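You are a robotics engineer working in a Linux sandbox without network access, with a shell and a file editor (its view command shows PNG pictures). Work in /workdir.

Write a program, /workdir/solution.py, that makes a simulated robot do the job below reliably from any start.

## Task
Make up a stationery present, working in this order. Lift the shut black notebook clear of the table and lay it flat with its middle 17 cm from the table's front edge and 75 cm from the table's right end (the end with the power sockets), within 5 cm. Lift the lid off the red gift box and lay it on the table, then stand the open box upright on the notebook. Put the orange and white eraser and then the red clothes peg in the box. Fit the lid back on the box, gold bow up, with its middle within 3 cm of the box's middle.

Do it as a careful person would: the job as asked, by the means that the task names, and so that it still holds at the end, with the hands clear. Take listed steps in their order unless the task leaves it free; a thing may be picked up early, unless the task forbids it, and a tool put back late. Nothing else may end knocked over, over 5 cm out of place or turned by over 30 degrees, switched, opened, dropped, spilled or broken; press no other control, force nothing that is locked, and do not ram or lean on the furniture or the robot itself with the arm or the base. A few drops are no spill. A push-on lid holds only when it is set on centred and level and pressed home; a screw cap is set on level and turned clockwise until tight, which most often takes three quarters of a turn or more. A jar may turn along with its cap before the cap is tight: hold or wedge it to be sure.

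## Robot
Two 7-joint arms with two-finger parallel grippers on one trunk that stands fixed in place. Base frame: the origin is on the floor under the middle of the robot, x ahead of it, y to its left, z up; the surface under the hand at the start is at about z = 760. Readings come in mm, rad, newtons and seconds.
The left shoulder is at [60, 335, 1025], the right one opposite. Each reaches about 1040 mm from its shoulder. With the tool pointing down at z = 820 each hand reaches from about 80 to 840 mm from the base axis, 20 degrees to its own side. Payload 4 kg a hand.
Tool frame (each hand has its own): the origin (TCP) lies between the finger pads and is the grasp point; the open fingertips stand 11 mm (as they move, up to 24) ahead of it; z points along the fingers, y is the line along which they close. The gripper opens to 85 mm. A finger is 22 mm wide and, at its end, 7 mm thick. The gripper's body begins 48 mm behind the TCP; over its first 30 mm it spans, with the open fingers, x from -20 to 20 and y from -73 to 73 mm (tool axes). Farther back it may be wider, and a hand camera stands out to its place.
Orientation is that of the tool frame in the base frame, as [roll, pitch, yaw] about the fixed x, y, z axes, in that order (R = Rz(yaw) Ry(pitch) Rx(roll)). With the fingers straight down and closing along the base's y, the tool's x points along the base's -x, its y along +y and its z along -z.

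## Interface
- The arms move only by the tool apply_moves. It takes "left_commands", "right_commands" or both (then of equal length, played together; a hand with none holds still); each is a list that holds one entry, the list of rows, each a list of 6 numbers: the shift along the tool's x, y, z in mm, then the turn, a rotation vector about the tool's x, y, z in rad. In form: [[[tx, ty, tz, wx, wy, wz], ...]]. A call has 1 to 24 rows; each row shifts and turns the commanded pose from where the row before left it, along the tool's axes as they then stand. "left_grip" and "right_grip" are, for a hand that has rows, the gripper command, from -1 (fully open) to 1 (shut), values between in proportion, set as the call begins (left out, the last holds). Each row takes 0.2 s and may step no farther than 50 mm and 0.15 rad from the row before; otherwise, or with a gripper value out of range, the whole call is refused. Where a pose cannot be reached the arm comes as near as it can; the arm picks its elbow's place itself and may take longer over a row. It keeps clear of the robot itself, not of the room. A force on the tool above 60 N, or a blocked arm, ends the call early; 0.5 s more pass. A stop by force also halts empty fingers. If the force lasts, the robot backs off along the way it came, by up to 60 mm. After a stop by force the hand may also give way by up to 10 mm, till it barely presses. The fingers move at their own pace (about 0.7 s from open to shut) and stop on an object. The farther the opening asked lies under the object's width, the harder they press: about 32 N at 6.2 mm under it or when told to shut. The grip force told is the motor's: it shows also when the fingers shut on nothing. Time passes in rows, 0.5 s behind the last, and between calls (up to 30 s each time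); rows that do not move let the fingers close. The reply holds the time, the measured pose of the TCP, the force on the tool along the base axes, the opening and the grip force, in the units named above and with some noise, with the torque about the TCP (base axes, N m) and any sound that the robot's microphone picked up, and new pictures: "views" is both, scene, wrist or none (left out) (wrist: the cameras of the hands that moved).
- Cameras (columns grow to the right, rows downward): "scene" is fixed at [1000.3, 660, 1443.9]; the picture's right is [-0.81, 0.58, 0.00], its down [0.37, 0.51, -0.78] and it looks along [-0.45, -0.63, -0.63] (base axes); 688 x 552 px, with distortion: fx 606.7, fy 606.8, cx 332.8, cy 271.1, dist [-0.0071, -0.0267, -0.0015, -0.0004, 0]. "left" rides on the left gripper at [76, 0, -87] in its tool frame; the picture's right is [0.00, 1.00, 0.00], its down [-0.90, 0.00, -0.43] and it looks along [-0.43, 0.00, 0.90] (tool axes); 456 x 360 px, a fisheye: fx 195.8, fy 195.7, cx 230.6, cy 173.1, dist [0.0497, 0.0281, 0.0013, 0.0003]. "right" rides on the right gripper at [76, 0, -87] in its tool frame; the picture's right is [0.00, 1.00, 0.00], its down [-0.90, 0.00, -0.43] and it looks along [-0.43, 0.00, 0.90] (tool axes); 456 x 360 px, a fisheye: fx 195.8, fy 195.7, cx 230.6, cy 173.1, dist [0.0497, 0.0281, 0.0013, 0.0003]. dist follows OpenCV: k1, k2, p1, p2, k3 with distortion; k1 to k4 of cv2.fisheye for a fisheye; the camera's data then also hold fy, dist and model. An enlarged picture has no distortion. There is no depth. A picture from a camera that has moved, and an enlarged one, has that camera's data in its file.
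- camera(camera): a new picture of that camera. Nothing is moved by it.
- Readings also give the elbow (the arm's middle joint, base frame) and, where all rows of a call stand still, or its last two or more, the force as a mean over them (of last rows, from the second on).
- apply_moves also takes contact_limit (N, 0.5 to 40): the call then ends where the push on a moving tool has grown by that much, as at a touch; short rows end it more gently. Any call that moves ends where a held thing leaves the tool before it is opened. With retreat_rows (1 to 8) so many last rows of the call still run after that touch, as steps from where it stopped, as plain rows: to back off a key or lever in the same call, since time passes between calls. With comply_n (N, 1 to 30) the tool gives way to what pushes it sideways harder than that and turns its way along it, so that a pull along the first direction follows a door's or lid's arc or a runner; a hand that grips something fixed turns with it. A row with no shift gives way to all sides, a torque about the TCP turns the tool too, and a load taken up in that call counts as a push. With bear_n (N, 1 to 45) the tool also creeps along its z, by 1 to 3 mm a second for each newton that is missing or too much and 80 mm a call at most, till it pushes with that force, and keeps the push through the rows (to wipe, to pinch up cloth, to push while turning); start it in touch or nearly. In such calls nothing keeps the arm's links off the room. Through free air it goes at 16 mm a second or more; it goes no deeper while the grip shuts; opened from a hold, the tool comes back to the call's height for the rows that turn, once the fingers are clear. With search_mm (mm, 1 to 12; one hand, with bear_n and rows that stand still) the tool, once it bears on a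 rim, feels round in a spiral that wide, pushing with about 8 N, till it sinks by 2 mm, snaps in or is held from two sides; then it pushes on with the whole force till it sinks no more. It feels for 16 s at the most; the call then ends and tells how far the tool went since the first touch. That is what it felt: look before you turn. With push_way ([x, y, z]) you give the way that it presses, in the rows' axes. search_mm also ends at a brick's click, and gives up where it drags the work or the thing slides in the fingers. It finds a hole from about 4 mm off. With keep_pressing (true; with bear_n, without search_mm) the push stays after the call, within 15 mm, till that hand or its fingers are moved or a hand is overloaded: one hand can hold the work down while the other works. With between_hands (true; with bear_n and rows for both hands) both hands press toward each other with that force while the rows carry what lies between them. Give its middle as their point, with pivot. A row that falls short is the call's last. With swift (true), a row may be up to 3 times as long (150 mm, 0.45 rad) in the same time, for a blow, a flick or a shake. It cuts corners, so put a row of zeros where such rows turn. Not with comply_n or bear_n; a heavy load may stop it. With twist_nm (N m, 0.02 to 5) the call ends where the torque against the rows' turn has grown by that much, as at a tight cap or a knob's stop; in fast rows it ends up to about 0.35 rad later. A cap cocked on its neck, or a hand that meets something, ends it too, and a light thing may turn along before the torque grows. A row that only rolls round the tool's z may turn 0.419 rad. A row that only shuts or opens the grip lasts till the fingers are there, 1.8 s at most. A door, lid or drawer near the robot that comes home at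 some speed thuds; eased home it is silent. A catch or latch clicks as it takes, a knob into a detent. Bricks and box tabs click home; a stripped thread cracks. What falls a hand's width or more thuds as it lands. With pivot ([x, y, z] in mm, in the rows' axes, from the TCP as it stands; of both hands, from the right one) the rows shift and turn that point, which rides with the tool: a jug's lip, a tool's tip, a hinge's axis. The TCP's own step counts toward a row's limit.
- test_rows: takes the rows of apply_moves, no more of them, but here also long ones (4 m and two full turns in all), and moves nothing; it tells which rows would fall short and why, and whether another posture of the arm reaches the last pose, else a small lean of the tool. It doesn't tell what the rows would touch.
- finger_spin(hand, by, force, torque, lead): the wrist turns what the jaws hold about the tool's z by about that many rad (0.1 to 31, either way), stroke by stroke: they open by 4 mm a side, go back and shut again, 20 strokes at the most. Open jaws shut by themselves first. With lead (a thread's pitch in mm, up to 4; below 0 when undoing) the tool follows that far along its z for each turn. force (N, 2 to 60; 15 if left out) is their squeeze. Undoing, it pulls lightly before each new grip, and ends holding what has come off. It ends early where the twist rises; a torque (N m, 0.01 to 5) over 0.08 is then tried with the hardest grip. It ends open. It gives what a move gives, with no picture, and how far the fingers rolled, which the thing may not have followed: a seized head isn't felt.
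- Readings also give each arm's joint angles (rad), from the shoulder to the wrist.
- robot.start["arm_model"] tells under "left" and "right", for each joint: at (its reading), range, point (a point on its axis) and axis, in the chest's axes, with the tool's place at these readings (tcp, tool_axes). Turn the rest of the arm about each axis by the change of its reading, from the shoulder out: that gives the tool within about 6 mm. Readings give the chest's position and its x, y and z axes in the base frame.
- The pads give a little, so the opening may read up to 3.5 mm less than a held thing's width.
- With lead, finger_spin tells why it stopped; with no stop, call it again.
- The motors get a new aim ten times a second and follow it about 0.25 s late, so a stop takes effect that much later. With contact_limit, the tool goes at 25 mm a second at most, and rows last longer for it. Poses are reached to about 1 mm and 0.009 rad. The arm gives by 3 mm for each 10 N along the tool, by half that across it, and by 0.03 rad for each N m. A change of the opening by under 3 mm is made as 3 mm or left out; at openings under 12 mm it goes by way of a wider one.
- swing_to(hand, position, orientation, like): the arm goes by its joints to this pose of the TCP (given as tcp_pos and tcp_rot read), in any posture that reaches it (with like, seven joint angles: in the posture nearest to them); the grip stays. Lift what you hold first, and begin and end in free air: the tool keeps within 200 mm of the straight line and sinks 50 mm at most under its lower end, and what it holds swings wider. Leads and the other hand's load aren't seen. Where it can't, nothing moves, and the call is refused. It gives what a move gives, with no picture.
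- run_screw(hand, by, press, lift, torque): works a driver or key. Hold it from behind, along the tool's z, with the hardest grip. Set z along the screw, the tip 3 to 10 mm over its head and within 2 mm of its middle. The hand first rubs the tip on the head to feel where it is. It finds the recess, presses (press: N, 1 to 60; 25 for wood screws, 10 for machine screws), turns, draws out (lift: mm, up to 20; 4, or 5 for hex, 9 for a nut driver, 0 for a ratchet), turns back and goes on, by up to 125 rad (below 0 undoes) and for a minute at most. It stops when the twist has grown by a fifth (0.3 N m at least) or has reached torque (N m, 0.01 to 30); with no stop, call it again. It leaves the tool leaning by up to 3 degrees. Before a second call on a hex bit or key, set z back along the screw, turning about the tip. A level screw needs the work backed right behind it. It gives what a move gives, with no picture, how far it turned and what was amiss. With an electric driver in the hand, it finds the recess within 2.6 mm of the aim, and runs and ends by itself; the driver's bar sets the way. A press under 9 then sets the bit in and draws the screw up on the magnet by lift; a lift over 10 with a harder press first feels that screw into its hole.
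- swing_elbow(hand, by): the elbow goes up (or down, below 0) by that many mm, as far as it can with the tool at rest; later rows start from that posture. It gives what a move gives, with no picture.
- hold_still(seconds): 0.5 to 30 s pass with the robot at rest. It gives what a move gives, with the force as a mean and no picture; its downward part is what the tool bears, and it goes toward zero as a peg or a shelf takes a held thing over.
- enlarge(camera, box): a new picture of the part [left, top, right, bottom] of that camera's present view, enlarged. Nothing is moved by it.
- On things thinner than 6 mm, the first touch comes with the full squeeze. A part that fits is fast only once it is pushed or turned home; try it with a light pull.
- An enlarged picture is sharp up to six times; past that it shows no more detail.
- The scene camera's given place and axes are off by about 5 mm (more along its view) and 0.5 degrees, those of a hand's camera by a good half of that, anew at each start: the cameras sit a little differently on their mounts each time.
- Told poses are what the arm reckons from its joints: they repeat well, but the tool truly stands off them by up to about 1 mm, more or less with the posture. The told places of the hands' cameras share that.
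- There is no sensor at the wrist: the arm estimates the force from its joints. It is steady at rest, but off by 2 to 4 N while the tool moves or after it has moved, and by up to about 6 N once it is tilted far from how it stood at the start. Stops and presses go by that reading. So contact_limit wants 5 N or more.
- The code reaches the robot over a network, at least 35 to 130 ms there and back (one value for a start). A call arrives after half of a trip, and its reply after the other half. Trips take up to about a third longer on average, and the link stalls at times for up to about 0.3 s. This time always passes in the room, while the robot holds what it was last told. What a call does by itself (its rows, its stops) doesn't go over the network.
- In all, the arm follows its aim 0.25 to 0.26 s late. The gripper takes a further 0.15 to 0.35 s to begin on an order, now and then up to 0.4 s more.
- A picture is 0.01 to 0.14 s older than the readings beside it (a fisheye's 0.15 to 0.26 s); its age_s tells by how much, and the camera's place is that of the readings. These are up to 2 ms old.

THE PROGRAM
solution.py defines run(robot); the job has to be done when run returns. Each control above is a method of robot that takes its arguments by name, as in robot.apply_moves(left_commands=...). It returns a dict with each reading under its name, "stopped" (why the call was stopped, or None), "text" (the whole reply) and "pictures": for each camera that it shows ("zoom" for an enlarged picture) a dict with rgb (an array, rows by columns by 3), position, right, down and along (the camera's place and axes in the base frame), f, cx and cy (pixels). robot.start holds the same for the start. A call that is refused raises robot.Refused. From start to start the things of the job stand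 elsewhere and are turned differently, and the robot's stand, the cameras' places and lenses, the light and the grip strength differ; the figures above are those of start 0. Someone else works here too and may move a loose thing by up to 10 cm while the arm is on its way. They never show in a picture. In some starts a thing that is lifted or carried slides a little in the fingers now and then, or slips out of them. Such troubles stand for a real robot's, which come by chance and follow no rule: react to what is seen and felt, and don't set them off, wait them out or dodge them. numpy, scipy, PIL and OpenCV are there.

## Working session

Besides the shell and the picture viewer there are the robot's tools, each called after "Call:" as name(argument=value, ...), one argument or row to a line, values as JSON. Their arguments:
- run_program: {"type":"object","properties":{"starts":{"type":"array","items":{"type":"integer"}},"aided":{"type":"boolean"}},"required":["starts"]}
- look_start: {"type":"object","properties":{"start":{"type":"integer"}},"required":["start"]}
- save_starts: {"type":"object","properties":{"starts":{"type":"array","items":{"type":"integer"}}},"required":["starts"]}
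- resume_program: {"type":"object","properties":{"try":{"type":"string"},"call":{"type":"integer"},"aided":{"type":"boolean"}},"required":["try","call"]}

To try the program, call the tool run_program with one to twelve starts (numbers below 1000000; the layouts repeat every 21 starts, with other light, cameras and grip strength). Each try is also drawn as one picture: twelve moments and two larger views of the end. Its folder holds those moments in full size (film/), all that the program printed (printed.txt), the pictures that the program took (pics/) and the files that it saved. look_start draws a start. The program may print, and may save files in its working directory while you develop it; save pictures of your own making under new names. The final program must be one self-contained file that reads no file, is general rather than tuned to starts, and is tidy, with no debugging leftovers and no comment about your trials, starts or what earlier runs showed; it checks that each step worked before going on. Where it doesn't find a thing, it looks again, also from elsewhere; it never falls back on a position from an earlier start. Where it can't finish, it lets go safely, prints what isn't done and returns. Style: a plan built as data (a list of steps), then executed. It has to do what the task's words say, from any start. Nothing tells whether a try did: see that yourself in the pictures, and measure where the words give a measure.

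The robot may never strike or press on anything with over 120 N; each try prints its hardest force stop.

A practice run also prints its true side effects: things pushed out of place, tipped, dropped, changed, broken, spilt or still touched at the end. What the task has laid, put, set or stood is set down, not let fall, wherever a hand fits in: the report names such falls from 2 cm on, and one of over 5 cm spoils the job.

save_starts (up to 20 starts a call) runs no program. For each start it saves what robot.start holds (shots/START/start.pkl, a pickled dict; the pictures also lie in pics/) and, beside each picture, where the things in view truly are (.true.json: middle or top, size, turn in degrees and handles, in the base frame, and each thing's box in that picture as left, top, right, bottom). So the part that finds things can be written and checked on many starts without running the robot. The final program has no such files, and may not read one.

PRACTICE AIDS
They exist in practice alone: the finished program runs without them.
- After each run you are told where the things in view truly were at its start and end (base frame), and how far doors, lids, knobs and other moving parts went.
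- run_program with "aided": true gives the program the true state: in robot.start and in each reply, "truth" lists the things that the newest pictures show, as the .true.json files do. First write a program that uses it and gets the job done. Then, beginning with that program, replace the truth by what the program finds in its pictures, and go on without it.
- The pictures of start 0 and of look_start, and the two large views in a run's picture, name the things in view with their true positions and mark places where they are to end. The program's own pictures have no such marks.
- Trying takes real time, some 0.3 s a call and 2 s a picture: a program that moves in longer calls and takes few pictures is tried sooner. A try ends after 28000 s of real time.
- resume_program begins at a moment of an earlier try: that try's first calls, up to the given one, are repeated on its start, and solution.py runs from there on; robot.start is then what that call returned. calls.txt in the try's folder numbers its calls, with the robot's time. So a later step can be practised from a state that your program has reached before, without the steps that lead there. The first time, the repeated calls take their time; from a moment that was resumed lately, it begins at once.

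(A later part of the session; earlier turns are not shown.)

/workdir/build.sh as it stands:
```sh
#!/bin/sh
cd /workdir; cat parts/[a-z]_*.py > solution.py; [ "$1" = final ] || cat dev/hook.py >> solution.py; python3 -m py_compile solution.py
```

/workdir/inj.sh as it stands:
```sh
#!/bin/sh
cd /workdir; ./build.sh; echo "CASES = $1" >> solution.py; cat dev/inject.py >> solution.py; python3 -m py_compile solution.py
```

View /workdir/runs/019_start50/film.png

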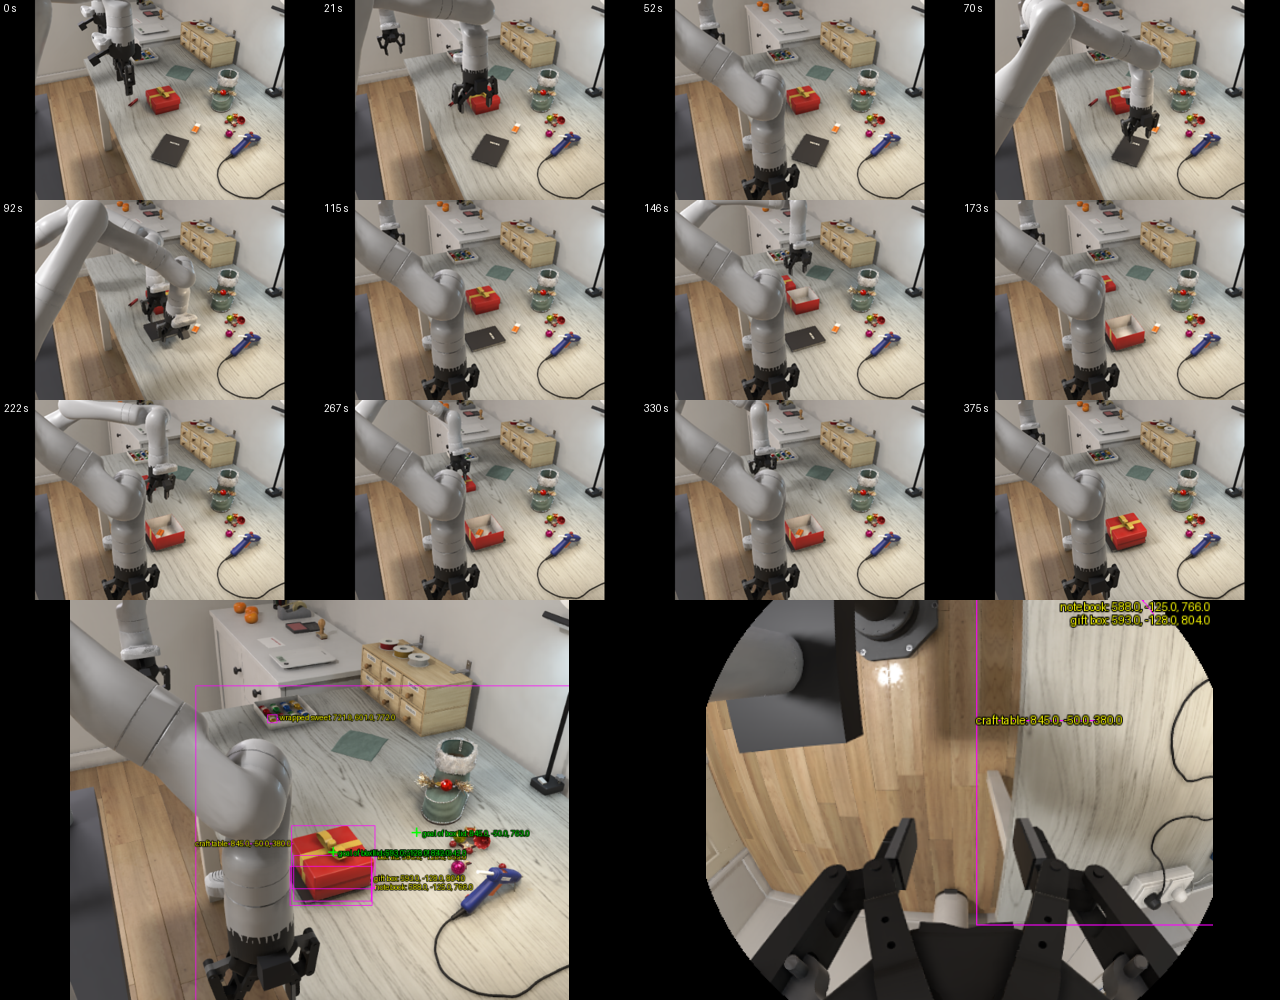

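```bash
cd /workdir; ./inj.sh "{46:('put the eraser',0,-95,0.0),47:('put the eraser',95,0,0.5),48:('put the peg',0,100,1.0),49:('put the peg',-92,10,0.0),52:('put the eraser',10,-105,1.3),53:('put the peg',85,20,0.6),55:('fit the lid',110),56:('fit the lid',60),57:('lay the lid',100),58:('stand the box',60)}"
```

```text
(no output)
```

Call:
run_program(
  starts=[46,47,48,49,52,53,55,56,57,58],
  aided=true,
)

```text
start 46: the program ran to its end; ended at 273 s after 135 calls; force stops 0; side effects: none; picture: runs/020_start46/film.png
truly, at the start (base frame, mm): notebook middle [459.0, -276.0, 766.0], turned -178.0 degrees; front strip top [440.0, -50.0, 760.0], turned -90.0 degrees; box lid middle [580.0, 100.0, 822.0], turned -90.0 degrees; craft table middle [745.0, -50.0, 380.0], turned -90.0 degrees; gift box middle [580.0, 100.0, 791.0], turned -90.0 degrees; eraser middle [608.0, -164.0, 766.0], turned 24.0 degrees; clothes peg middle [490.0, 482.0, 764.0], turned 145.0 degrees
truly, at the end (base frame, mm): notebook middle [487.0, -124.0, 766.0], turned -180.0 degrees; box lid middle [404.0, 600.0, 786.0], turned -79.0 degrees; craft table middle [745.0, -50.0, 380.0], turned -90.0 degrees; gift box middle [579.0, 101.0, 791.0], turned -85.0 degrees; eraser middle [608.0, -164.0, 766.0], turned 24.0 degrees; clothes peg middle [490.0, 482.0, 764.0], turned 145.0 degrees; red clothes peg leg middle [483.0, 478.0, 764.0], turned to -0.0 degrees (shut 0.0, open 15.0); wrapped sweet middle [621.0, 601.0, 772.0], turned -99.0 degrees; wrapped sweet middle [657.0, 601.0, 772.0], turned -90.0 degrees; wrapped sweet middle [621.0, 679.0, 772.0], turned -84.0 degrees; glue gun cord middle [696.0, -537.0, 766.0]; wrapped sweet middle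 [693.0, 601.0, 772.0], turned -88.0 degrees; sweet tray middle [675.0, 640.0, 774.0], turned -90.0 degrees; wrapped sweet middle [657.0, 679.0, 772.0], turned -93.0 degrees; glue gun switch middle [706.0, -301.0, 782.0], turned to 12.0 degrees (shut -12.0, open 12.0); wrapped sweet middle [693.0, 679.0, 772.0], turned -92.0 degrees
truly, parts that move: red clothes peg leg turns from 0 (shut) to 15 (open) degrees: -0 at the start, -0 to -0 on the way, -0 at the end; glue gun trigger turns from 0 (shut) to 20 (open) degrees: -0 at the start, -0 to -0 on the way, -0 at the end; glue gun switch turns from -12 (shut) to 12 (open) degrees: 12 at the start, 12 to 12 on the way, 12 at the end; kitchen scale tare button slides from 0 (shut) to 2 (open) mm: -0 at the start, -0 to -0 on the way, -0 at the end
lay the lid on the table: something is in the way of setting it down
Not done: lay the lid on the table; stand the box on the notebook; put the eraser in the box; put the peg in the box; fit the lid on the box.
calls 135

start 47: the program ran to its end; ended at 375 s after 189 calls; force stops 0; side effects: none; picture: runs/020_start47/film.png
truly, at the start (base frame, mm): notebook middle [499.0, -524.0, 766.0], turned -125.0 degrees; front strip top [490.0, -50.0, 760.0], turned -90.0 degrees; box lid middle [630.0, 100.0, 822.0], turned -90.0 degrees; craft table middle [795.0, -50.0, 380.0], turned -90.0 degrees; gift box middle [630.0, 100.0, 791.0], turned -90.0 degrees; eraser middle [724.0, -159.0, 766.0], turned -14.0 degrees; clothes peg middle [510.0, 86.0, 764.0], turned 35.0 degrees; red clothes peg leg middle [509.0, 94.0, 764.0], turned to -0.0 degrees (shut 0.0, open 15.0); hot glue stick middle [797.0, -307.0, 834.0], turned 11.0 degrees
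truly, at the end (base frame, mm): notebook middle [535.0, -118.0, 766.0], turned -90.0 degrees; box lid middle [541.0, -127.0, 835.0], turned -90.0 degrees; craft table middle [795.0, -50.0, 380.0], turned -90.0 degrees; gift box middle [541.0, -127.0, 804.0], turned -90.0 degrees; wrapped sweet middle [671.0, 601.0, 772.0], turned -99.0 degrees; wrapped sweet middle [671.0, 679.0, 772.0], turned -84.0 degrees; wrapped sweet middle [707.0, 601.0, 772.0], turned -90.0 degrees; glue gun cord middle [746.0, -537.0, 766.0]
truly, parts that move: red clothes peg leg turns from 0 (shut) to 15 (open) degrees: -0 at the start, -0 to -0 on the way, -0 at the end; glue gun trigger turns from 0 (shut) to 20 (open) degrees: -0 at the start, -0 to -0 on the way, -0 at the end; glue gun stand turns from 55 (shut) to 0 (open) degrees: -0 at the start, -0 to -0 on the way, -0 at the end; glue gun switch turns from -12 (shut) to 12 (open) degrees: 12 at the start, 12 to 12 on the way, 12 at the end
put the eraser in the box: injected
The present is made up.
calls 189

start 48: the program ran to its end; ended at 498 s after 226 calls; force stops 0; side effects: none; picture: runs/020_start48/film.png
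truly, at the start (base frame, mm): notebook middle [467.0, -116.0, 766.0], turned 169.0 degrees; front strip top [490.0, 0.0, 760.0], turned -90.0 degrees; box lid middle [630.0, 150.0, 822.0], turned -90.0 degrees; craft table middle [795.0, 0.0, 380.0], turned -90.0 degrees; gift box middle [630.0, 150.0, 791.0], turned -90.0 degrees; eraser middle [725.0, 28.0, 766.0], turned -32.0 degrees; clothes peg middle [458.0, 294.0, 764.0], turned -22.0 degrees; red clothes peg leg middle [464.0, 299.0, 764.0], turned to -0.0 degrees (shut 0.0, open 15.0); glue gun switch middle [756.0, -251.0, 782.0], turned to 12.0 degrees (shut -12.0, open 12.0); hot glue stick middle [797.0, -257.0, 834.0], turned 11.0 degrees
truly, at the end (base frame, mm): notebook middle [541.0, -76.0, 766.0], turned -180.0 degrees; front strip top [490.0, 0.0, 760.0], turned -90.0 degrees; box lid middle [605.0, 350.0, 786.0], turned -90.0 degrees; craft table middle [795.0, 0.0, 380.0], turned -90.0 degrees; gift box middle [538.0, -76.0, 804.0], turned -90.0 degrees; eraser middle [730.0, 30.0, 766.0], turned -31.0 degrees; clothes peg middle [458.0, 294.0, 764.0], turned -22.0 degrees; red clothes peg leg middle [464.0, 299.0, 764.0], turned to -0.0 degrees (shut 0.0, open 15.0); glue gun cord middle [746.0, -487.0, 766.0]
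truly, parts that move: red clothes peg leg turns from 0 (shut) to 15 (open) degrees: -0 at the start, -0 to -0 on the way, -0 at the end; glue gun switch turns from -12 (shut) to 12 (open) degrees: 12 at the start, 12 to 12 on the way, 12 at the end; glue gun feed collar slides from 0 (shut) to 4 (open) mm: -0 at the start, -0 to -0 on the way, -0 at the end; glue gun trigger turns from 0 (shut) to 20 (open) degrees: -0 at the start, -0 to -0 on the way, -0 at the end
put the eraser in the box: something is in the way of setting it down
put the eraser in the box: something is in the way of setting it down
put the eraser in the box: something is in the way of setting it down
put the eraser in the box: something is in the way of setting it down
put the eraser in the box: something is in the way of setting it down
Not done: put the eraser in the box; put the peg in the box; fit the lid on the box.
calls 226

start 49: the program ran to its end; ended at 361 s after 181 calls; force stops 0; side effects: none; picture: runs/020_start49/film.png
truly, at the start (base frame, mm): notebook middle [372.0, -101.0, 766.0], turned 157.0 degrees; front strip top [440.0, 0.0, 760.0], turned -90.0 degrees; box lid middle [580.0, 150.0, 822.0], turned -90.0 degrees; craft table middle [745.0, 0.0, 380.0], turned -90.0 degrees; gift box middle [580.0, 150.0, 791.0], turned -90.0 degrees; eraser middle [713.0, -25.0, 766.0], turned -69.0 degrees; clothes peg middle [411.0, 492.0, 764.0], turned 106.0 degrees; hot glue stick middle [747.0, -257.0, 834.0], turned 11.0 degrees
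truly, at the end (base frame, mm): notebook middle [488.0, -67.0, 766.0], turned 180.0 degrees; front strip top [440.0, 0.0, 760.0], turned -90.0 degrees; box lid middle [492.0, -82.0, 835.0], turned -97.0 degrees; craft table middle [745.0, 0.0, 380.0], turned -90.0 degrees; gift box middle [492.0, -82.0, 804.0], turned -97.0 degrees; glue gun cord middle [696.0, -487.0, 766.0]; glue gun plug middle [673.0, -735.0, 806.0], turned 180.0 degrees
truly, parts that move: red clothes peg leg turns from 0 (shut) to 15 (open) degrees: -0 at the start, -0 to -0 on the way, -0 at the end; glue gun switch turns from -12 (shut) to 12 (open) degrees: 12 at the start, 12 to 12 on the way, 12 at the end; glue gun trigger turns from 0 (shut) to 20 (open) degrees: -0 at the start, -0 to -0 on the way, -0 at the end
put the peg in the box: injected
The present is made up.
calls 181

start 52: the program ran to its end; ended at 372 s after 184 calls; force stops 0; side effects: none; picture: runs/020_start52/film.png
truly, at the start (base frame, mm): notebook middle [520.0, -219.0, 766.0], turned 141.0 degrees; front strip top [540.0, -50.0, 760.0], turned -90.0 degrees; box lid middle [680.0, 100.0, 822.0], turned -90.0 degrees; craft table middle [845.0, -50.0, 380.0], turned -90.0 degrees; gift box middle [680.0, 100.0, 791.0], turned -90.0 degrees; eraser middle [732.0, -180.0, 766.0], turned 108.0 degrees; clothes peg middle [467.0, 387.0, 764.0], turned 0.0 degrees; red clothes peg leg middle [471.0, 393.0, 764.0], turned to -0.0 degrees (shut 0.0, open 15.0)
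truly, at the end (base frame, mm): notebook middle [590.0, -122.0, 766.0], turned 90.0 degrees; front strip top [540.0, -50.0, 760.0], turned -90.0 degrees; box lid middle [595.0, -118.0, 835.0], turned -89.0 degrees; craft table middle [845.0, -50.0, 380.0], turned -90.0 degrees; gift box middle [594.0, -118.0, 804.0], turned -89.0 degrees
truly, parts that move: red clothes peg leg turns from 0 (shut) to 15 (open) degrees: -0 at the start, -0 to -0 on the way, -0 at the end; glue gun switch turns from -12 (shut) to 12 (open) degrees: 12 at the start, 12 to 12 on the way, 12 at the end; glue gun feed collar slides from 0 (shut) to 4 (open) mm: -0 at the start, -0 to -0 on the way, -0 at the end; glue gun trigger turns from 0 (shut) to 20 (open) degrees: -0 at the start, -0 to -0 on the way, -0 at the end; glue gun stand turns from 55 (shut) to 0 (open) degrees: -0 at the start, -0 to -0 on the way, -0 at the end
lift the notebook and lay it at its place: the fingers met something beside the notebook
put the eraser in the box: injected
The present is made up.
calls 184

start 53: the program ran to its end; ended at 510 s after 243 calls; force stops 0; side effects: none; picture: runs/020_start53/film.png
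truly, at the start (base frame, mm): notebook middle [547.0, -560.0, 766.0], turned -163.0 degrees; front strip top [490.0, -100.0, 760.0], turned -90.0 degrees; box lid middle [630.0, 50.0, 822.0], turned -90.0 degrees; craft table middle [795.0, -100.0, 380.0], turned -90.0 degrees; gift box middle [630.0, 50.0, 791.0], turned -90.0 degrees; eraser middle [688.0, -173.0, 766.0], turned 74.0 degrees; clothes peg middle [511.0, 179.0, 764.0], turned 164.0 degrees; red clothes peg leg middle [505.0, 174.0, 764.0], turned to -0.0 degrees (shut 0.0, open 15.0); hot glue stick middle [797.0, -357.0, 834.0], turned 11.0 degrees; glitter bauble middle [799.0, -263.0, 775.0], turned 41.0 degrees; glue gun middle [808.0, -355.0, 800.0], turned 11.0 degrees; glue gun trigger middle [814.0, -354.0, 788.0], turned to -0.0 degrees (shut 0.0, open 20.0)
truly, at the end (base frame, mm): notebook middle [540.0, -167.0, 766.0], turned 180.0 degrees; front strip top [490.0, -100.0, 760.0], turned -90.0 degrees; box lid middle [605.0, 301.0, 786.0], turned -87.0 degrees; craft table middle [795.0, -100.0, 380.0], turned -90.0 degrees; gift box middle [539.0, -168.0, 804.0], turned -90.0 degrees; eraser middle [529.0, -149.0, 783.0], turned 45.0 degrees; clothes peg middle [519.0, 186.0, 764.0], turned 164.0 degrees; wrapped sweet middle [671.0, 551.0, 772.0], turned -99.0 degrees; red clothes peg leg middle [514.0, 181.0, 764.0], turned to -0.0 degrees (shut 0.0, open 15.0); wrapped sweet middle [671.0, 629.0, 772.0], turned -84.0 degrees; wrapped sweet middle [707.0, 551.0, 772.0], turned -90.0 degrees; wrapped sweet middle [707.0, 629.0, 772.0], turned -93.0 degrees; sweet tray middle [725.0, 590.0, 774.0], turned -90.0 degrees; wrapped sweet middle [743.0, 551.0, 772.0], turned -88.0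 degrees
truly, parts that move: red clothes peg leg turns from 0 (shut) to 15 (open) degrees: -0 at the start, -0 to -0 on the way, -0 at the end; glue gun trigger turns from 0 (shut) to 20 (open) degrees: -0 at the start, -0 to -0 on the way, -0 at the end; glue gun stand turns from 55 (shut) to 0 (open) degrees: -0 at the start, -0 to -0 on the way, -0 at the end; glue gun switch turns from -12 (shut) to 12 (open) degrees: 12 at the start, 12 to 12 on the way, 12 at the end
put the peg in the box: the arm cannot get there
put the peg in the box: the arm cannot get there
put the peg in the box: the arm cannot get there
put the peg in the box: the arm cannot get there
put the peg in the box: the arm cannot get there
Not done: put the peg in the box; fit the lid on the box.
calls 243

start 55: the program ran to its end; ended at 393 s after 206 calls; force stops 0; side effects: none; picture: runs/020_start55/film.png
truly, at the start (base frame, mm): notebook middle [466.0, -199.0, 766.0], turned -136.0 degrees; front strip top [490.0, -50.0, 760.0], turned -90.0 degrees; box lid middle [630.0, 100.0, 822.0], turned -90.0 degrees; craft table middle [795.0, -50.0, 380.0], turned -90.0 degrees; gift box middle [630.0, 100.0, 791.0], turned -90.0 degrees; eraser middle [705.0, -158.0, 766.0], turned 75.0 degrees; clothes peg middle [439.0, 168.0, 764.0], turned -46.0 degrees; red clothes peg leg middle [446.0, 170.0, 764.0], turned to -0.0 degrees (shut 0.0, open 15.0)
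truly, at the end (base frame, mm): notebook middle [538.0, -115.0, 766.0], turned 180.0 degrees; box lid middle [541.0, -119.0, 835.0], turned -89.0 degrees; craft table middle [795.0, -50.0, 380.0], turned -90.0 degrees; gift box middle [540.0, -119.0, 804.0], turned -89.0 degrees; wrapped sweet middle [671.0, 601.0, 772.0], turned -99.0 degrees; wrapped sweet middle [671.0, 679.0, 772.0], turned -84.0 degrees; wrapped sweet middle [707.0, 601.0, 772.0], turned -90.0 degrees
truly, parts that move: red clothes peg leg turns from 0 (shut) to 15 (open) degrees: -0 at the start, -0 to -0 on the way, -0 at the end; glue gun trigger turns from 0 (shut) to 20 (open) degrees: -0 at the start, -0 to -0 on the way, -0 at the end; glue gun switch turns from -12 (shut) to 12 (open) degrees: 12 at the start, 12 to 12 on the way, 12 at the end; glue gun stand turns from 55 (shut) to 0 (open) degrees: -0 at the start, -0 to -0 on the way, -0 at the end
stand the box on the notebook: the fingers met something on their way to the gift box
fit the lid on the box: injected
lay the lid on the table: stopped in row 14 (left hand): the held thing left the tool; the commanded pose is now the measured one
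The present is made up.
calls 206

start 56: the program ran to its end; ended at 402 s after 201 calls; force stops 0; side effects: gift box lid was dropped, not set down; box lid was let fall 10 cm into its place; picture: runs/020_start56/film.png
truly, at the start (base frame, mm): notebook middle [483.0, -391.0, 766.0], turned 28.0 degrees; front strip top [490.0, -50.0, 760.0], turned -90.0 degrees; box lid middle [630.0, 100.0, 822.0], turned -90.0 degrees; craft table middle [795.0, -50.0, 380.0], turned -90.0 degrees; gift box middle [630.0, 100.0, 791.0], turned -90.0 degrees; eraser middle [718.0, -199.0, 766.0], turned -113.0 degrees; clothes peg middle [516.0, 235.0, 764.0], turned 99.0 degrees; hot glue stick middle [797.0, -307.0, 834.0], turned 11.0 degrees; glue gun switch middle [756.0, -301.0, 782.0], turned to 12.0 degrees (shut -12.0, open 12.0); glue gun feed collar middle [821.0, -302.0, 822.0], slid to -0.0 (shut 0.0, open 4.0); red clothes peg leg middle [509.0, 238.0, 764.0], turned to -0.0 degrees (shut 0.0, open 15.0); glitter bauble middle [799.0, -213.0, 775.0], turned 41.0 degrees; glue gun middle [808.0, -305.0, 800.0], turned 11.0 degrees
truly, at the end (base frame, mm): notebook middle [535.0, -119.0, 766.0], turned 0.0 degrees; front strip top [490.0, -50.0, 760.0], turned -90.0 degrees; box lid middle [538.0, 107.0, 786.0], turned 95.0 degrees; craft table middle [795.0, -50.0, 380.0], turned -90.0 degrees; gift box middle [536.0, -117.0, 804.0], turned -92.0 degrees; eraser middle [527.0, -96.0, 783.0], turned 44.0 degrees; clothes peg middle [550.0, -140.0, 781.0], turned 43.0 degrees; wrapped sweet middle [671.0, 601.0, 772.0], turned -99.0 degrees; wrapped sweet middle [671.0, 679.0, 772.0], turned -84.0 degrees; wrapped sweet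 middle [707.0, 601.0, 772.0], turned -90.0 degrees; red clothes peg leg middle [548.0, -132.0, 781.0], turned to -0.0 degrees (shut 0.0, open 15.0); glue gun cord middle [746.0, -537.0, 766.0]
truly, parts that move: glue gun switch turns from -12 (shut) to 12 (open) degrees: 12 at the start, 12 to 12 on the way, 12 at the end; glue gun feed collar slides from 0 (shut) to 4 (open) mm: -0 at the start, -0 to -0 on the way, -0 at the end; red clothes peg leg turns from 0 (shut) to 15 (open) degrees: -0 at the start, -0 to -0 on the way, -0 at the end; glue gun trigger turns from 0 (shut) to 20 (open) degrees: -0 at the start, -0 to -0 on the way, -0 at the end; glue gun stand turns from 55 (shut) to 0 (open) degrees: -0 at the start, -0 to -0 on the way, -0 at the end
fit the lid on the box: injected
lay the lid on the table: the fingers did not close on the lid
lay the lid on the table: the fingers did not close on the lid
lay the lid on the table: the fingers did not close on the lid
lay the lid on the table: the fingers did not close on the lid
lay the lid on the table: the fingers did not close on the lid
Not done: fit the lid on the box.
calls 201

start 57: the program ran to its end; ended at 357 s after 175 calls; force stops 0; side effects: none; picture: runs/020_start57/film.png
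truly, at the start (base frame, mm): notebook middle [554.0, -542.0, 766.0], turned -77.0 degrees; front strip top [540.0, -50.0, 760.0], turned -90.0 degrees; box lid middle [680.0, 100.0, 822.0], turned -90.0 degrees; craft table middle [845.0, -50.0, 380.0], turned -90.0 degrees; gift box middle [680.0, 100.0, 791.0], turned -90.0 degrees; eraser middle [674.0, -283.0, 766.0], turned -65.0 degrees; clothes peg middle [512.0, 165.0, 764.0], turned 117.0 degrees; red clothes peg leg middle [504.0, 166.0, 764.0], turned to -0.0 degrees (shut 0.0, open 15.0); hot glue stick middle [847.0, -307.0, 834.0], turned 11.0 degrees
truly, at the end (base frame, mm): notebook middle [588.0, -118.0, 766.0], turned -90.0 degrees; box lid middle [595.0, -126.0, 835.0], turned -90.0 degrees; craft table middle [845.0, -50.0, 380.0], turned -90.0 degrees; gift box middle [594.0, -126.0, 804.0], turned -90.0 degrees
truly, parts that move: red clothes peg leg turns from 0 (shut) to 15 (open) degrees: -0 at the start, -0 to -0 on the way, -0 at the end; glue gun feed collar slides from 0 (shut) to 4 (open) mm: -0 at the start, -0 to -0 on the way, -0 at the end; glue gun trigger turns from 0 (shut) to 20 (open) degrees: -0 at the start, -0 to -0 on the way, -0 at the end; glue gun stand turns from 55 (shut) to 0 (open) degrees: -0 at the start, -0 to -0 on the way, -0 at the end; glue gun switch turns from -12 (shut) to 12 (open) degrees: 12 at the start, 12 to 12 on the way, 12 at the end
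lay the lid on the table: injected
The present is made up.
calls 175

start 58: the program ran to its end; ended at 326 s after 159 calls; force stops 0; side effects: none; picture: runs/020_start58/film.png
truly, at the start (base frame, mm): notebook middle [562.0, -287.0, 766.0], turned 111.0 degrees; front strip top [540.0, -100.0, 760.0], turned -90.0 degrees; box lid middle [680.0, 50.0, 822.0], turned -90.0 degrees; craft table middle [845.0, -100.0, 380.0], turned -90.0 degrees; gift box middle [680.0, 50.0, 791.0], turned -90.0 degrees; eraser middle [699.0, -338.0, 766.0], turned 146.0 degrees; clothes peg middle [539.0, 117.0, 764.0], turned 42.0 degrees; red clothes peg leg middle [538.0, 124.0, 764.0], turned to -0.0 degrees (shut 0.0, open 15.0)
truly, at the end (base frame, mm): notebook middle [587.0, -164.0, 766.0], turned 90.0 degrees; front strip top [540.0, -100.0, 760.0], turned -90.0 degrees; box lid middle [591.0, -164.0, 835.0], turned -91.0 degrees; craft table middle [845.0, -100.0, 380.0], turned -90.0 degrees; gift box middle [590.0, -164.0, 804.0], turned -91.0 degrees
truly, parts that move: red clothes peg leg turns from 0 (shut) to 15 (open) degrees: -0 at the start, -0 to -0 on the way, -0 at the end; glue gun switch turns from -12 (shut) to 12 (open) degrees: 12 at the start, 12 to 12 on the way, 12 at the end; glue gun trigger turns from 0 (shut) to 20 (open) degrees: -0 at the start, -0 to -0 on the way, -0 at the end; glue gun stand turns from 55 (shut) to 0 (open) degrees: -0 at the start, -0 to -0 on the way, -0 at the end
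stand the box on the notebook: injected
The present is made up.
calls 159
```

```bash
cd /workdir; cat lg.py; echo; echo "--- 46"; python3 lg.py 020_start46 "lay the lid" | cut -c1-190 | head -70
```

```text
import sys,glob,re
# lg.py RUNDIR-prefix section-substring
for d in sorted(glob.glob('runs/'+sys.argv[1]+'*')):
    on=False;print('#####',d)
    for l in open(d+'/log.txt'):
        if l.startswith('== ') and not l.startswith('== ->'):on=any(k in l for k in sys.argv[2:])
        if on and not re.search(r'camera \{|swing|== ->',l):print(re.sub(r" +"," ",l.rstrip().replace("'","").replace('apply ','').replace('.0,',',').replace('.0]',']').replace('_grip','').replace('contact_limit','cl').replace('<run_path>.Trouble','').replace('{} ',''))[:210])

--- 46
##### runs/020_start46
== lay the lid on the table
 55 t119 {right: -0.41} r [ 341 -480 950] F[0 0 1] w60.0
 57 t124 {left: -0.41} l [580 161 939] F[ 0 -2 0] w60.4
 see lid 0.94 [579.8 100.5 837.1] yaw 89.9 lean [-0.9 0.8]
 59 t126 {left: -0.41} l [ 539 350 1003] F[ 1 -2 0] w60.4
 61 t129 {left: -0.06} l [579 103 920] F[ 0 -3 0] w45.2
 see lid 0.97 [580. 103.1 836.7] yaw 89.8 lean [-0.4 0.8]
 63 t132 {cl: 6.0} l [579 104 865] F[ 1 -1 0] w45.2
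 64 t135 {left: 1.0} l [579 104 865] F[ 1 -1 2] w16.0
 TRUE box lid [579, 101, 822] -85.0 0 [796, 848]
 TRUE gift box [579, 101, 791] -86.0 0 [760, 822]
 65 t137 l [580 104 911] F[ 0 -2 0] w16.0
 TRUE box lid [580, 101, 868] -85.0 0 [842, 894]
 66 t140 l [578 304 910] F[ 1 -1 0] w16.0
 TRUE box lid [579, 301, 867] -85.0 0 [840, 893]
 67 t144 {cl: 6.0} l [578 303 830] F[ 1 -1 2] w16.0 stopped in row 16 (left hand): the force on the tool changed by as muc
 TRUE box lid [579, 300, 786] -85.0 0 [760, 812]
 68 t146 {left: 0.11} l [578 303 830] F[ 1 -2 2] w38.0
 69 t148 l [578 303 890] F[ 0 -2 -2] w38.0
 70 t150 {left: -0.41} l [579 362 905] F[-1 -1 0] w60.0
 see lid 0.89 [578.5 300.7 801.4] yaw 95.1 lean [0.1 0.7]
 72 t151 {left: -0.41} l [579 362 904] F[-1 -1 0] w60.0
 see lid 0.91 [578.6 300.6 801.7] yaw 95.1 lean [0. 0.6]
 74 t153 {left: -0.41} l [ 537 550 1003] F[ 0 -2 -1] w60.0
 76 t156 {left: -0.06} l [578 305 889] F[ 1 -2 -1] w44.8
 see lid 0.94 [578.3 303.6 801.3] yaw 95.2 lean [-1. 1.1]
 78 t160 {cl: 6.0} l [578 305 830] F[ 1 -2 0] w44.8
 79 t162 {left: 1.0} l [578 305 830] F[ 0 -2 2] w16.0
 TRUE box lid [578, 302, 786] -79.0 0 [760, 812]
 80 t165 l [578 305 912] F[ 0 -2 -2] w16.0
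 TRUE box lid [578, 302, 868] -79.0 0 [842, 894]
 81 t168 l [625 478 913] F[ 0 -2 -2] w16.0
 TRUE box lid [625, 476, 868] -84.0 1 [841, 895]
 82 t172 {cl: 6.0} l [626 479 830] F[ 0 -1 0] w16.0 stopped in row 16 (left hand): the force on the tool changed by as muc
 TRUE box lid [626, 476, 786] -84.0 0 [760, 812]
 83 t174 {left: 0.11} l [625 478 830] F[ 0 -1 -1] w38.0
 84 t176 l [625 478 890] F[ 1 -1 0] w38.0
 85 t178 {left: -0.41} l [625 536 906] F[ 1 -2 -1] w60.0
 fit 0.00 [624.8 475.1 822. ] yaw 96.0 lean [25.8 0. ] -> 0.76 [624.7 475.1 802.3] yaw 95.9 lean [-0.2 0.2]
 fit 0.00 [624.8 475.1 822. ] yaw 96.0 lean [18.2 18.2] -> 0.75 [624.8 475.2 802.4] yaw 95.9 lean [-0.1 0.3]
 fit 0.00 [624.8 475.1 822. ] yaw 96.0 lean [ 0. 25.8] -> 0.75 [624.8 475.2 802.4] yaw 95.9 lean [-0.2 0.3]
 fit 0.00 [624.8 475.1 822. ] yaw 96.0 lean [-18.2 18.2] -> 0.77 [624.6 475.2 802.5] yaw 96.0 lean [-0.6 0.3]
 fit 0.00 [624.8 475.1 822. ] yaw 96.0 lean [-25.8 0. ] -> 0.75 [624.8 475.2 802.4] yaw 95.9 lean [-0.1 0.3]
 fit 0.00 [624.8 475.1 822. ] yaw 96.0 lean [-18.2 -18.2] -> 0.77 [624.7 475.2 802.4] yaw 96.0 lean [-0.4 0.2]
 fit 0.00 [624.8 475.1 822. ] yaw 96.0 lean [ -0. -25.8] -> 0.77 [624.7 475.2 802.5] yaw 96.0 lean [-0.3 0.3]
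 fit 0.00 [624.8 475.1 822. ] yaw 96.0 lean [ 18.2 -18.2] -> 0.77 [624.7 475.2 802.4] yaw 96.0 lean [-0.2 0.2]
 see lid 0.76 [624.8 475.1 802.2] yaw 96.0 lean [-0.2 0.3]
 87 t180 {left: -0.41} l [624 534 906] F[ 0 -2 -1] w60.0
 fit 0.00 [624.9 475.6 822. ] yaw 95.9 lean [25.8 0. ] -> 0.84 [624.7 475.5 802.7] yaw 96.0 lean [-0.5 -0.4]
 fit 0.00 [624.9 475.6 822. ] yaw 95.9 lean [18.2 18.2] -> 0.84 [624.6 475.5 802.7] yaw 96.1 lean [-0.7 -0.3]
 fit 0.00 [624.9 475.6 822. ] yaw 95.9 lean [ 0. 25.8] -> 0.84 [624.5 475.5 802.7] yaw 96.1 lean [-0.9 -0.3]
 fit 0.00 [624.9 475.6 822. ] yaw 95.9 lean [-18.2 18.2] -> 0.82 [624.4 475.6 802.6] yaw 96.2 lean [-1.3 -0.1]
 fit 0.00 [624.9 475.6 822. ] yaw 95.9 lean [-25.8 0. ] -> 0.84 [624.4 475.6 802.7] yaw 96.2 lean [-1.1 -0.2]
 fit 0.00 [624.9 475.6 822. ] yaw 95.9 lean [-18.2 -18.2] -> 0.86 [624.5 475.6 802.7] yaw 96.1 lean [-0.9 -0.3]
 fit 0.00 [624.9 475.6 822. ] yaw 95.9 lean [ -0. -25.8] -> 0.84 [624.6 475.5 802.7] yaw 96.1 lean [-0.6 -0.5]
 fit 0.00 [624.9 475.6 822. ] yaw 95.9 lean [ 18.2 -18.2] -> 0.84 [624.6 475.5 802.7] yaw 96.0 lean [-0.7 -0.4]
 see lid 0.80 [624.9 475.6 802.3] yaw 95.9 lean [0. 0.1]
 89 t183 {left: -0.41} l [ 585 724 1004] F[ 0 -2 0] w60.0
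 91 t186 {left: -0.06} l [624 477 890] F[-1 -3 -1] w44.8
 see lid 0.91 [624.6 477.3 800.8] yaw 96.0 lean [-0.8 2. ]
 93 t189 {cl: 6.0} l [624 477 830] F[-2 0 0] w44.8
 94 t191 {left: 1.0} l [624 477 830] F[-2 0 0] w16.0
 TRUE box lid [624, 474, 787] -78.0 1 [760, 813]
 95 t194 l [624 477 912] F[ 1 -2 -1] w16.0
 TRUE box lid [624, 474, 868] -78.0 1 [842, 895]
 96 t198 l [491 669 912] F[ 1 -2 1] w16.0
 TRUE box lid [491, 667, 865] -84.0 1 [838, 891]
 97 t202 {cl: 6.0} l [492 669 833] F[ 0 -2 0] w16.0 stopped in row 16 (left hand): the force on the tool changed by as muc
 TRUE box lid [492, 667, 786] -84.0 0 [760, 812]
```

```bash
cd /workdir; echo "--- 48"; python3 lg.py 020_start48 "put the eraser" | cut -c1-210 | head -42; echo "--- 53"; python3 lg.py 020_start53 "put the peg" | cut -c1-260 | head -30
```

```text
--- 48
##### runs/020_start48
== put the eraser in the box
 84 t173 {left: -0.41} l [339 480 950] F[1 0 1] w60.1
 86 t178 {right: -0.41} r [703 -29 888] F[ 0 0 -2] w60.1
 87 t179 {right: -0.41} r [706 -30 890] F[ 1 1 -2] w60.1
 see eraser 1.00 [717.2 34. 771. ] yaw 328.3 lean [0. 0.]
 89 t183 {right: 0.01} r [714 37 890] F[ 0 1 -2] w42.4
 see eraser 1.00 [717.5 33.7 771. ] yaw 328.4 lean [0. 0.]
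 91 t188 {cl: 6.0} r [713 37 787] F[-1 1 -2] w42.1
 92 t190 {right: 1.0} r [713 37 787] F[-1 1 -2] w22.1
 93 t192 r [712 38 891] F[ 0 2 -2] w22.1
 TRUE eraser [725, 30, 869] -31.0 0 [864, 875]
 94 t196 r [ 538 -138 923] F[ 0 1 -1] w22.1
 TRUE eraser [538, -141, 897] -90.0 29 [877, 917]
 see gift box 1.00 [538.1 -76. 835.9] yaw -0.3 lean [-0.1 -0.3]
 96 t198 r [524 -63 900] F[1 0 0] w22.1
 TRUE eraser [520, -62, 874] -139.0 30 [852, 896]
 97 t202 {cl: 6.0} r [525 -63 824] F[ 1 0 -2] w22.1 stopped in row 15 (right hand): the force on the tool changed by as mu
 TRUE eraser [521, -62, 798] -139.0 28 [778, 819]
 98 t203 {cl: 6.0} r [525 -63 823] F[ 2 1 -1] w22.1 stopped in row 2 (right hand): the force on the tool changed by as muc
!! recover something is in the way of setting it down
 99 t206 r [524 -63 905] F[ 1 2 -2] w22.1
 TRUE eraser [520, -63, 880] -139.0 27 [860, 900]
 100 t210 r [713 36 905] F[-1 2 -1] w22.1
 TRUE eraser [726, 29, 884] -32.0 3 [877, 892]
 101 t216 {cl: 6.0} r [713 36 788] F[0 1 0] w22.1 stopped in row 22 (right hand): the force on the tool changed by as mu
 TRUE eraser [725, 28, 767] -32.0 2 [760, 774]
 102 t218 {right: 0.15} r [713 36 788] F[ 0 2 -1] w35.9
 TRUE eraser [725, 28, 766] -32.0 0 [760, 772]
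 103 t220 r [712 37 890] F[-2 1 -2] w35.9
 104 t224 {right: -0.41} r [ 340 -480 950] F[ 1 0 -1] w60.1
 106 t229 {left: -0.41} l [538 -16 936] F[1 1 0] w60.1
 107 t230 {left: -0.41} l [538 -16 938] F[1 1 0] w60.1
 see gift box 1.00 [538.1 -76.1 835.1] yaw 90.0 lean [ 0.1 -0.5]
 109 t232 {left: -0.41} l [538 -16 938] F[1 1 0] w60.1
 see gift box 1.00 [538.1 -76.1 835.2] yaw 90.0 lean [ 0.2 -0.3]
 111 t233 {left: -0.41} l [538 -16 938] F[1 1 0] w60.1
 113 t236 {left: -0.41} l [478 -76 939] F[1 2 1] w60.1
 115 t240 {left: -0.41} l [340 480 951] F[0 1 1] w60.1
 117 t247 {right: -0.41} r [707 -32 890] F[0 1 0] w60.1
 see eraser 1.00 [717.1 34.4 771. ] yaw 327.5 lean [0. 0.]
 119 t251 {right: 0.01} r [713 37 890] F[-1 1 -2] w42.1
--- 53
##### runs/020_start53
== put the peg in the box
 134 t286 {left: -0.41} l [516 236 891] F[-1 0 0] w60.1
 135 t287 {left: -0.41} l [514 237 890] F[0 0 1] w60.1
 see clothes peg 1.00 [511.2 177.2 767. ] yaw 163.7 lean [0. 0.]
 137 t290 {left: 0.2} l [505 179 890] F[0 1 0] w34.0
 see clothes peg 1.00 [511. 177.3 767. ] yaw 163.6 lean [0. 0.]
 139 t295 {cl: 6.0} l [506 179 783] F[0 0 2] w34.0
 140 t297 {left: 1.0} l [506 179 784] F[-1 0 3] w12.5
 TRUE clothes peg [511, 181, 765] 164.0 0 [760, 769]
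 141 t300 l [506 179 889] F[ 0 0 -1] w12.5
 TRUE clothes peg [512, 181, 869] 164.0 0 [865, 874]
 142 t303 l [ 611 -126 888] F[0 1 1] w12.5
 TRUE clothes peg [615, -121, 868] -164.0 0 [863, 872]
 143 t304 l [ 611 -128 888] F[0 0 0] w12.5
 TRUE clothes peg [615, -124, 868] -164.0 1 [863, 872]
 144 t305 l [ 610 -130 888] F[0 0 0] w12.5
!! recover the arm cannot get there
 145 t307 l [ 609 -128 905] F[-1 0 -1] w12.5
 TRUE clothes peg [614, -124, 885] -164.0 1 [880, 890]
 146 t310 l [505 178 905] F[ 0 -2 1] w12.5
 TRUE clothes peg [512, 180, 885] 164.0 1 [881, 890]
 147 t316 {cl: 6.0} l [507 178 784] F[0 0 3] w12.5 stopped in row 22 (left hand): the force on the tool changed by as muc
 TRUE clothes peg [513, 180, 765] 164.0 0 [760, 769]
 148 t318 {left: 0.38} l [507 178 784] F[0 0 3] w26.1
 149 t320 l [507 178 890] F[-1 -1 0] w26.1
 150 t323 {left: -0.41} l [ 539 -106 937] F[ 0 0 -1] w60.1
 see gift box 1.00 [ 539.7 -167.4 835.3] yaw 90.0 lean [-0.5 -0.1]
 152 t325 {left: -0.41} l [ 540 -107 937] F[ 0 0 -1] w60.1
 see gift box 1.00 [ 539.2 -167.5 834.9] yaw 89.9 lean [-0.1 -0.1]
```

```bash
cd /workdir; python3 lg.py 020_start46 "find the gift" | grep -v " fit " | cut -c1-150; grep -h "== ->" runs/020_start46/log.txt | sed -n 3p; echo; for f in runs/01[5-9]_*/log.txt runs/020_*/log.txt; do grep -h "== ->" $f | sed -n 3p; done | python3 -c "
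import sys,re,numpy as np
v=np.array([[float(x) for x in re.findall(r'-?\d+\.\d*',l)[:6]] for l in sys.stdin if 'left' in l]);print(len(v));print(v.mean(0).round(1),v.std(0).round(1),v.min(0),v.max(0));print(np.sort(v[:,2]));print(np.sort(v[:,5]))"
echo '--- 52'; grep -B6 -A8 "recover the fingers met" runs/020_start52/log.txt | cut -c1-230; echo '--- 55'; grep -B8 -A8 "recover the fingers met" runs/020_start55/log.txt | cut -c1-200
```

```text
##### runs/020_start46
== find the gift box
 17 t38 {left: -0.41} l [580 155 934] F[0 0 0] w60.4
 see lid 0.94 [580. 95. 833.4] yaw 89.8 lean [-0.2 0.5]
 19 t40 {left: -0.41} l [580 156 937] F[ 0 -1 0] w60.4
 see lid 0.96 [580. 95.1 832.4] yaw 89.8 lean [-0.2 0.9]
 21 t43 {left: -0.41} l [520 94 937] F[ 0 -2 -1] w60.4
 see lid 0.94 [585.1 100.1 832.8] yaw 89.8 lean [-0.2 0.5]
 23 t47 {left: -0.41} l [580 34 936] F[ 0 -2 -1] w60.4
 see lid 0.93 [579.9 105.3 832.7] yaw 89.7 lean [-0.2 -0.2]
== -> True {'left': array([5.1, 0. , 4.4]), 'right': array([ 2.3, -4.2, -2. ])} [ 3.179e+02 -8.756e+02  7.600e+02  3.000e-01]

48
[ 1.7  0.3  0.4  0.8 -0.9  1.1] [2.2 1.8 3.1 2.2 2.  3.6] [-3.4 -2.9 -5.4 -4.8 -6.  -5.9] [7.  3.9 6.4 7.  3.6 9.7]
[-5.4 -4.6 -4.5 -4.2 -4.1 -3.9 -3.8 -2.9 -2.8 -2.6 -2.5 -2.2 -2.2 -1.9
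 -1.9 -1.8 -1.8 -0.6 -0.5 -0.5  0.1  0.3  0.3  0.4  0.5  0.6  0.7  0.8
  1.   1.7  1.8  1.9  2.1  2.4  2.5  2.6  2.7  2.8  3.3  3.9  4.   4.4
  4.5  4.8  4.9  5.3  6.4  6.4]
[-5.9 -4.6 -4.5 -4.1 -3.7 -3.3 -3.2 -2.2 -2.  -2.  -2.  -1.9 -1.9 -1.7
 -1.6 -1.  -0.7 -0.7 -0.2  0.2  0.2  0.6  0.6  0.6  0.7  1.3  1.7  2.2
  2.3  2.4  2.6  3.2  3.4  3.4  3.9  3.9  4.   4.1  4.3  4.5  4.6  5.
  5.6  6.1  6.2  6.8  7.2  9.7]
--- 52
   37 camera {'camera': 'right'}
    see notebook 0.91 [ 517.  -216.7  773.2] yaw 50.9 lean [-0.8 -0.7]
   38 t72 apply {'left_grip': -0.41, 'right_grip': -0.41} l [ 453 -165  890] F[-1  1  1] w60.5 r [ 581 -269  890] F[-2 -1 -1] w60.1 
   39 t77 apply {'contact_limit': 7.0} l [ 454 -165  787] F[-1  0  2] w60.5 r [ 581 -269  790] F[-2 -2  2] w60.1 stopped in row 15 (right hand): the force on the tool changed by as mu
      TRUE notebook [562.0, -187.0, 766.0] 141.0 0 [760.0, 773.0]
   40 t78 apply {'contact_limit': 7.0} l [ 453 -165  784] F[-1  0  0] w60.5 r [ 582 -267  790] F[-2 -1  1] w60.5 stopped in row 2 (right hand): the force on the tool changed by as muc
!! recover the fingers met something beside the notebook
   41 t80 apply {} l [ 453 -165  890] F[-1  2  0] w60.5 
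   42 t82 apply {} r [ 582 -268  890] F[-1 -1 -1] w60.1 
   43 t86 apply {'left_grip': -0.41} l [339 480 950] F[ 0 -1  1] w60.5 
   44 t87 swing {} l [340 480 950] F[-1  0  1] w60.5 
   45 t92 apply {'right_grip': -0.41} r [ 517 -277  890] F[-2 -1  0] w60.5 
   46 camera {'camera': 'right'}
    see notebook 0.87 [ 560.1 -183.7  776.8] yaw 51.2 lean [1.3 2.6]
   47 t93 apply {'right_grip': -0.41} r [ 560 -244  890] F[-1  0  1] w60.5 
--- 55
   71 camera {'camera': 'left'}
    see gift box 1.00 [630.3 100.  823.7] yaw 89.7 lean [-0.3 -0.3]
   72 t147 apply {'left_grip': 0.29} l [571 101 890] F[ 1 -1  0] w30.4 
   73 camera {'camera': 'left'}
    see gift box 0.95 [630.6  99.  823.3] yaw 89.8 lean [ 0.  -0.8]
   74 t150 apply {'contact_limit': 6.0} l [572 100 845] F[2 0 4] w30.4 stopped in row 10 (left hand): the force on the tool changed by as muc
      TRUE gift box [551.0, 152.0, 791.0] -90.0 0 [760.0, 822.0]
   75 t151 apply {'contact_limit': 6.0} l [572 100 845] F[2 0 5] w30.4 stopped in row 3 (left hand): the force on the tool changed by as much
!! recover the fingers met something on their way to the gift box
   76 t152 apply {} l [571 100 890] F[1 0 1] w30.4 
   77 t154 apply {'left_grip': -0.41} l [631 161 924] F[ 0  1 -1] w60.5 
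   78 camera {'camera': 'left'}
    see gift box 0.78 [554.2 151.3 825.7] yaw 90.0 lean [-1.3 -0.1]
   79 t156 apply {'left_grip': -0.41} l [555 213 928] F[ 2  1 -1] w60.5 
   80 camera {'camera': 'left'}
    see gift box 1.00 [551.4 152.1 824.2] yaw 0.3 lean [-2.6 -1.1]
   81 t157 apply {'left_grip': 0.29} l [492 153 890] F[0 0 0] w30.4 
```

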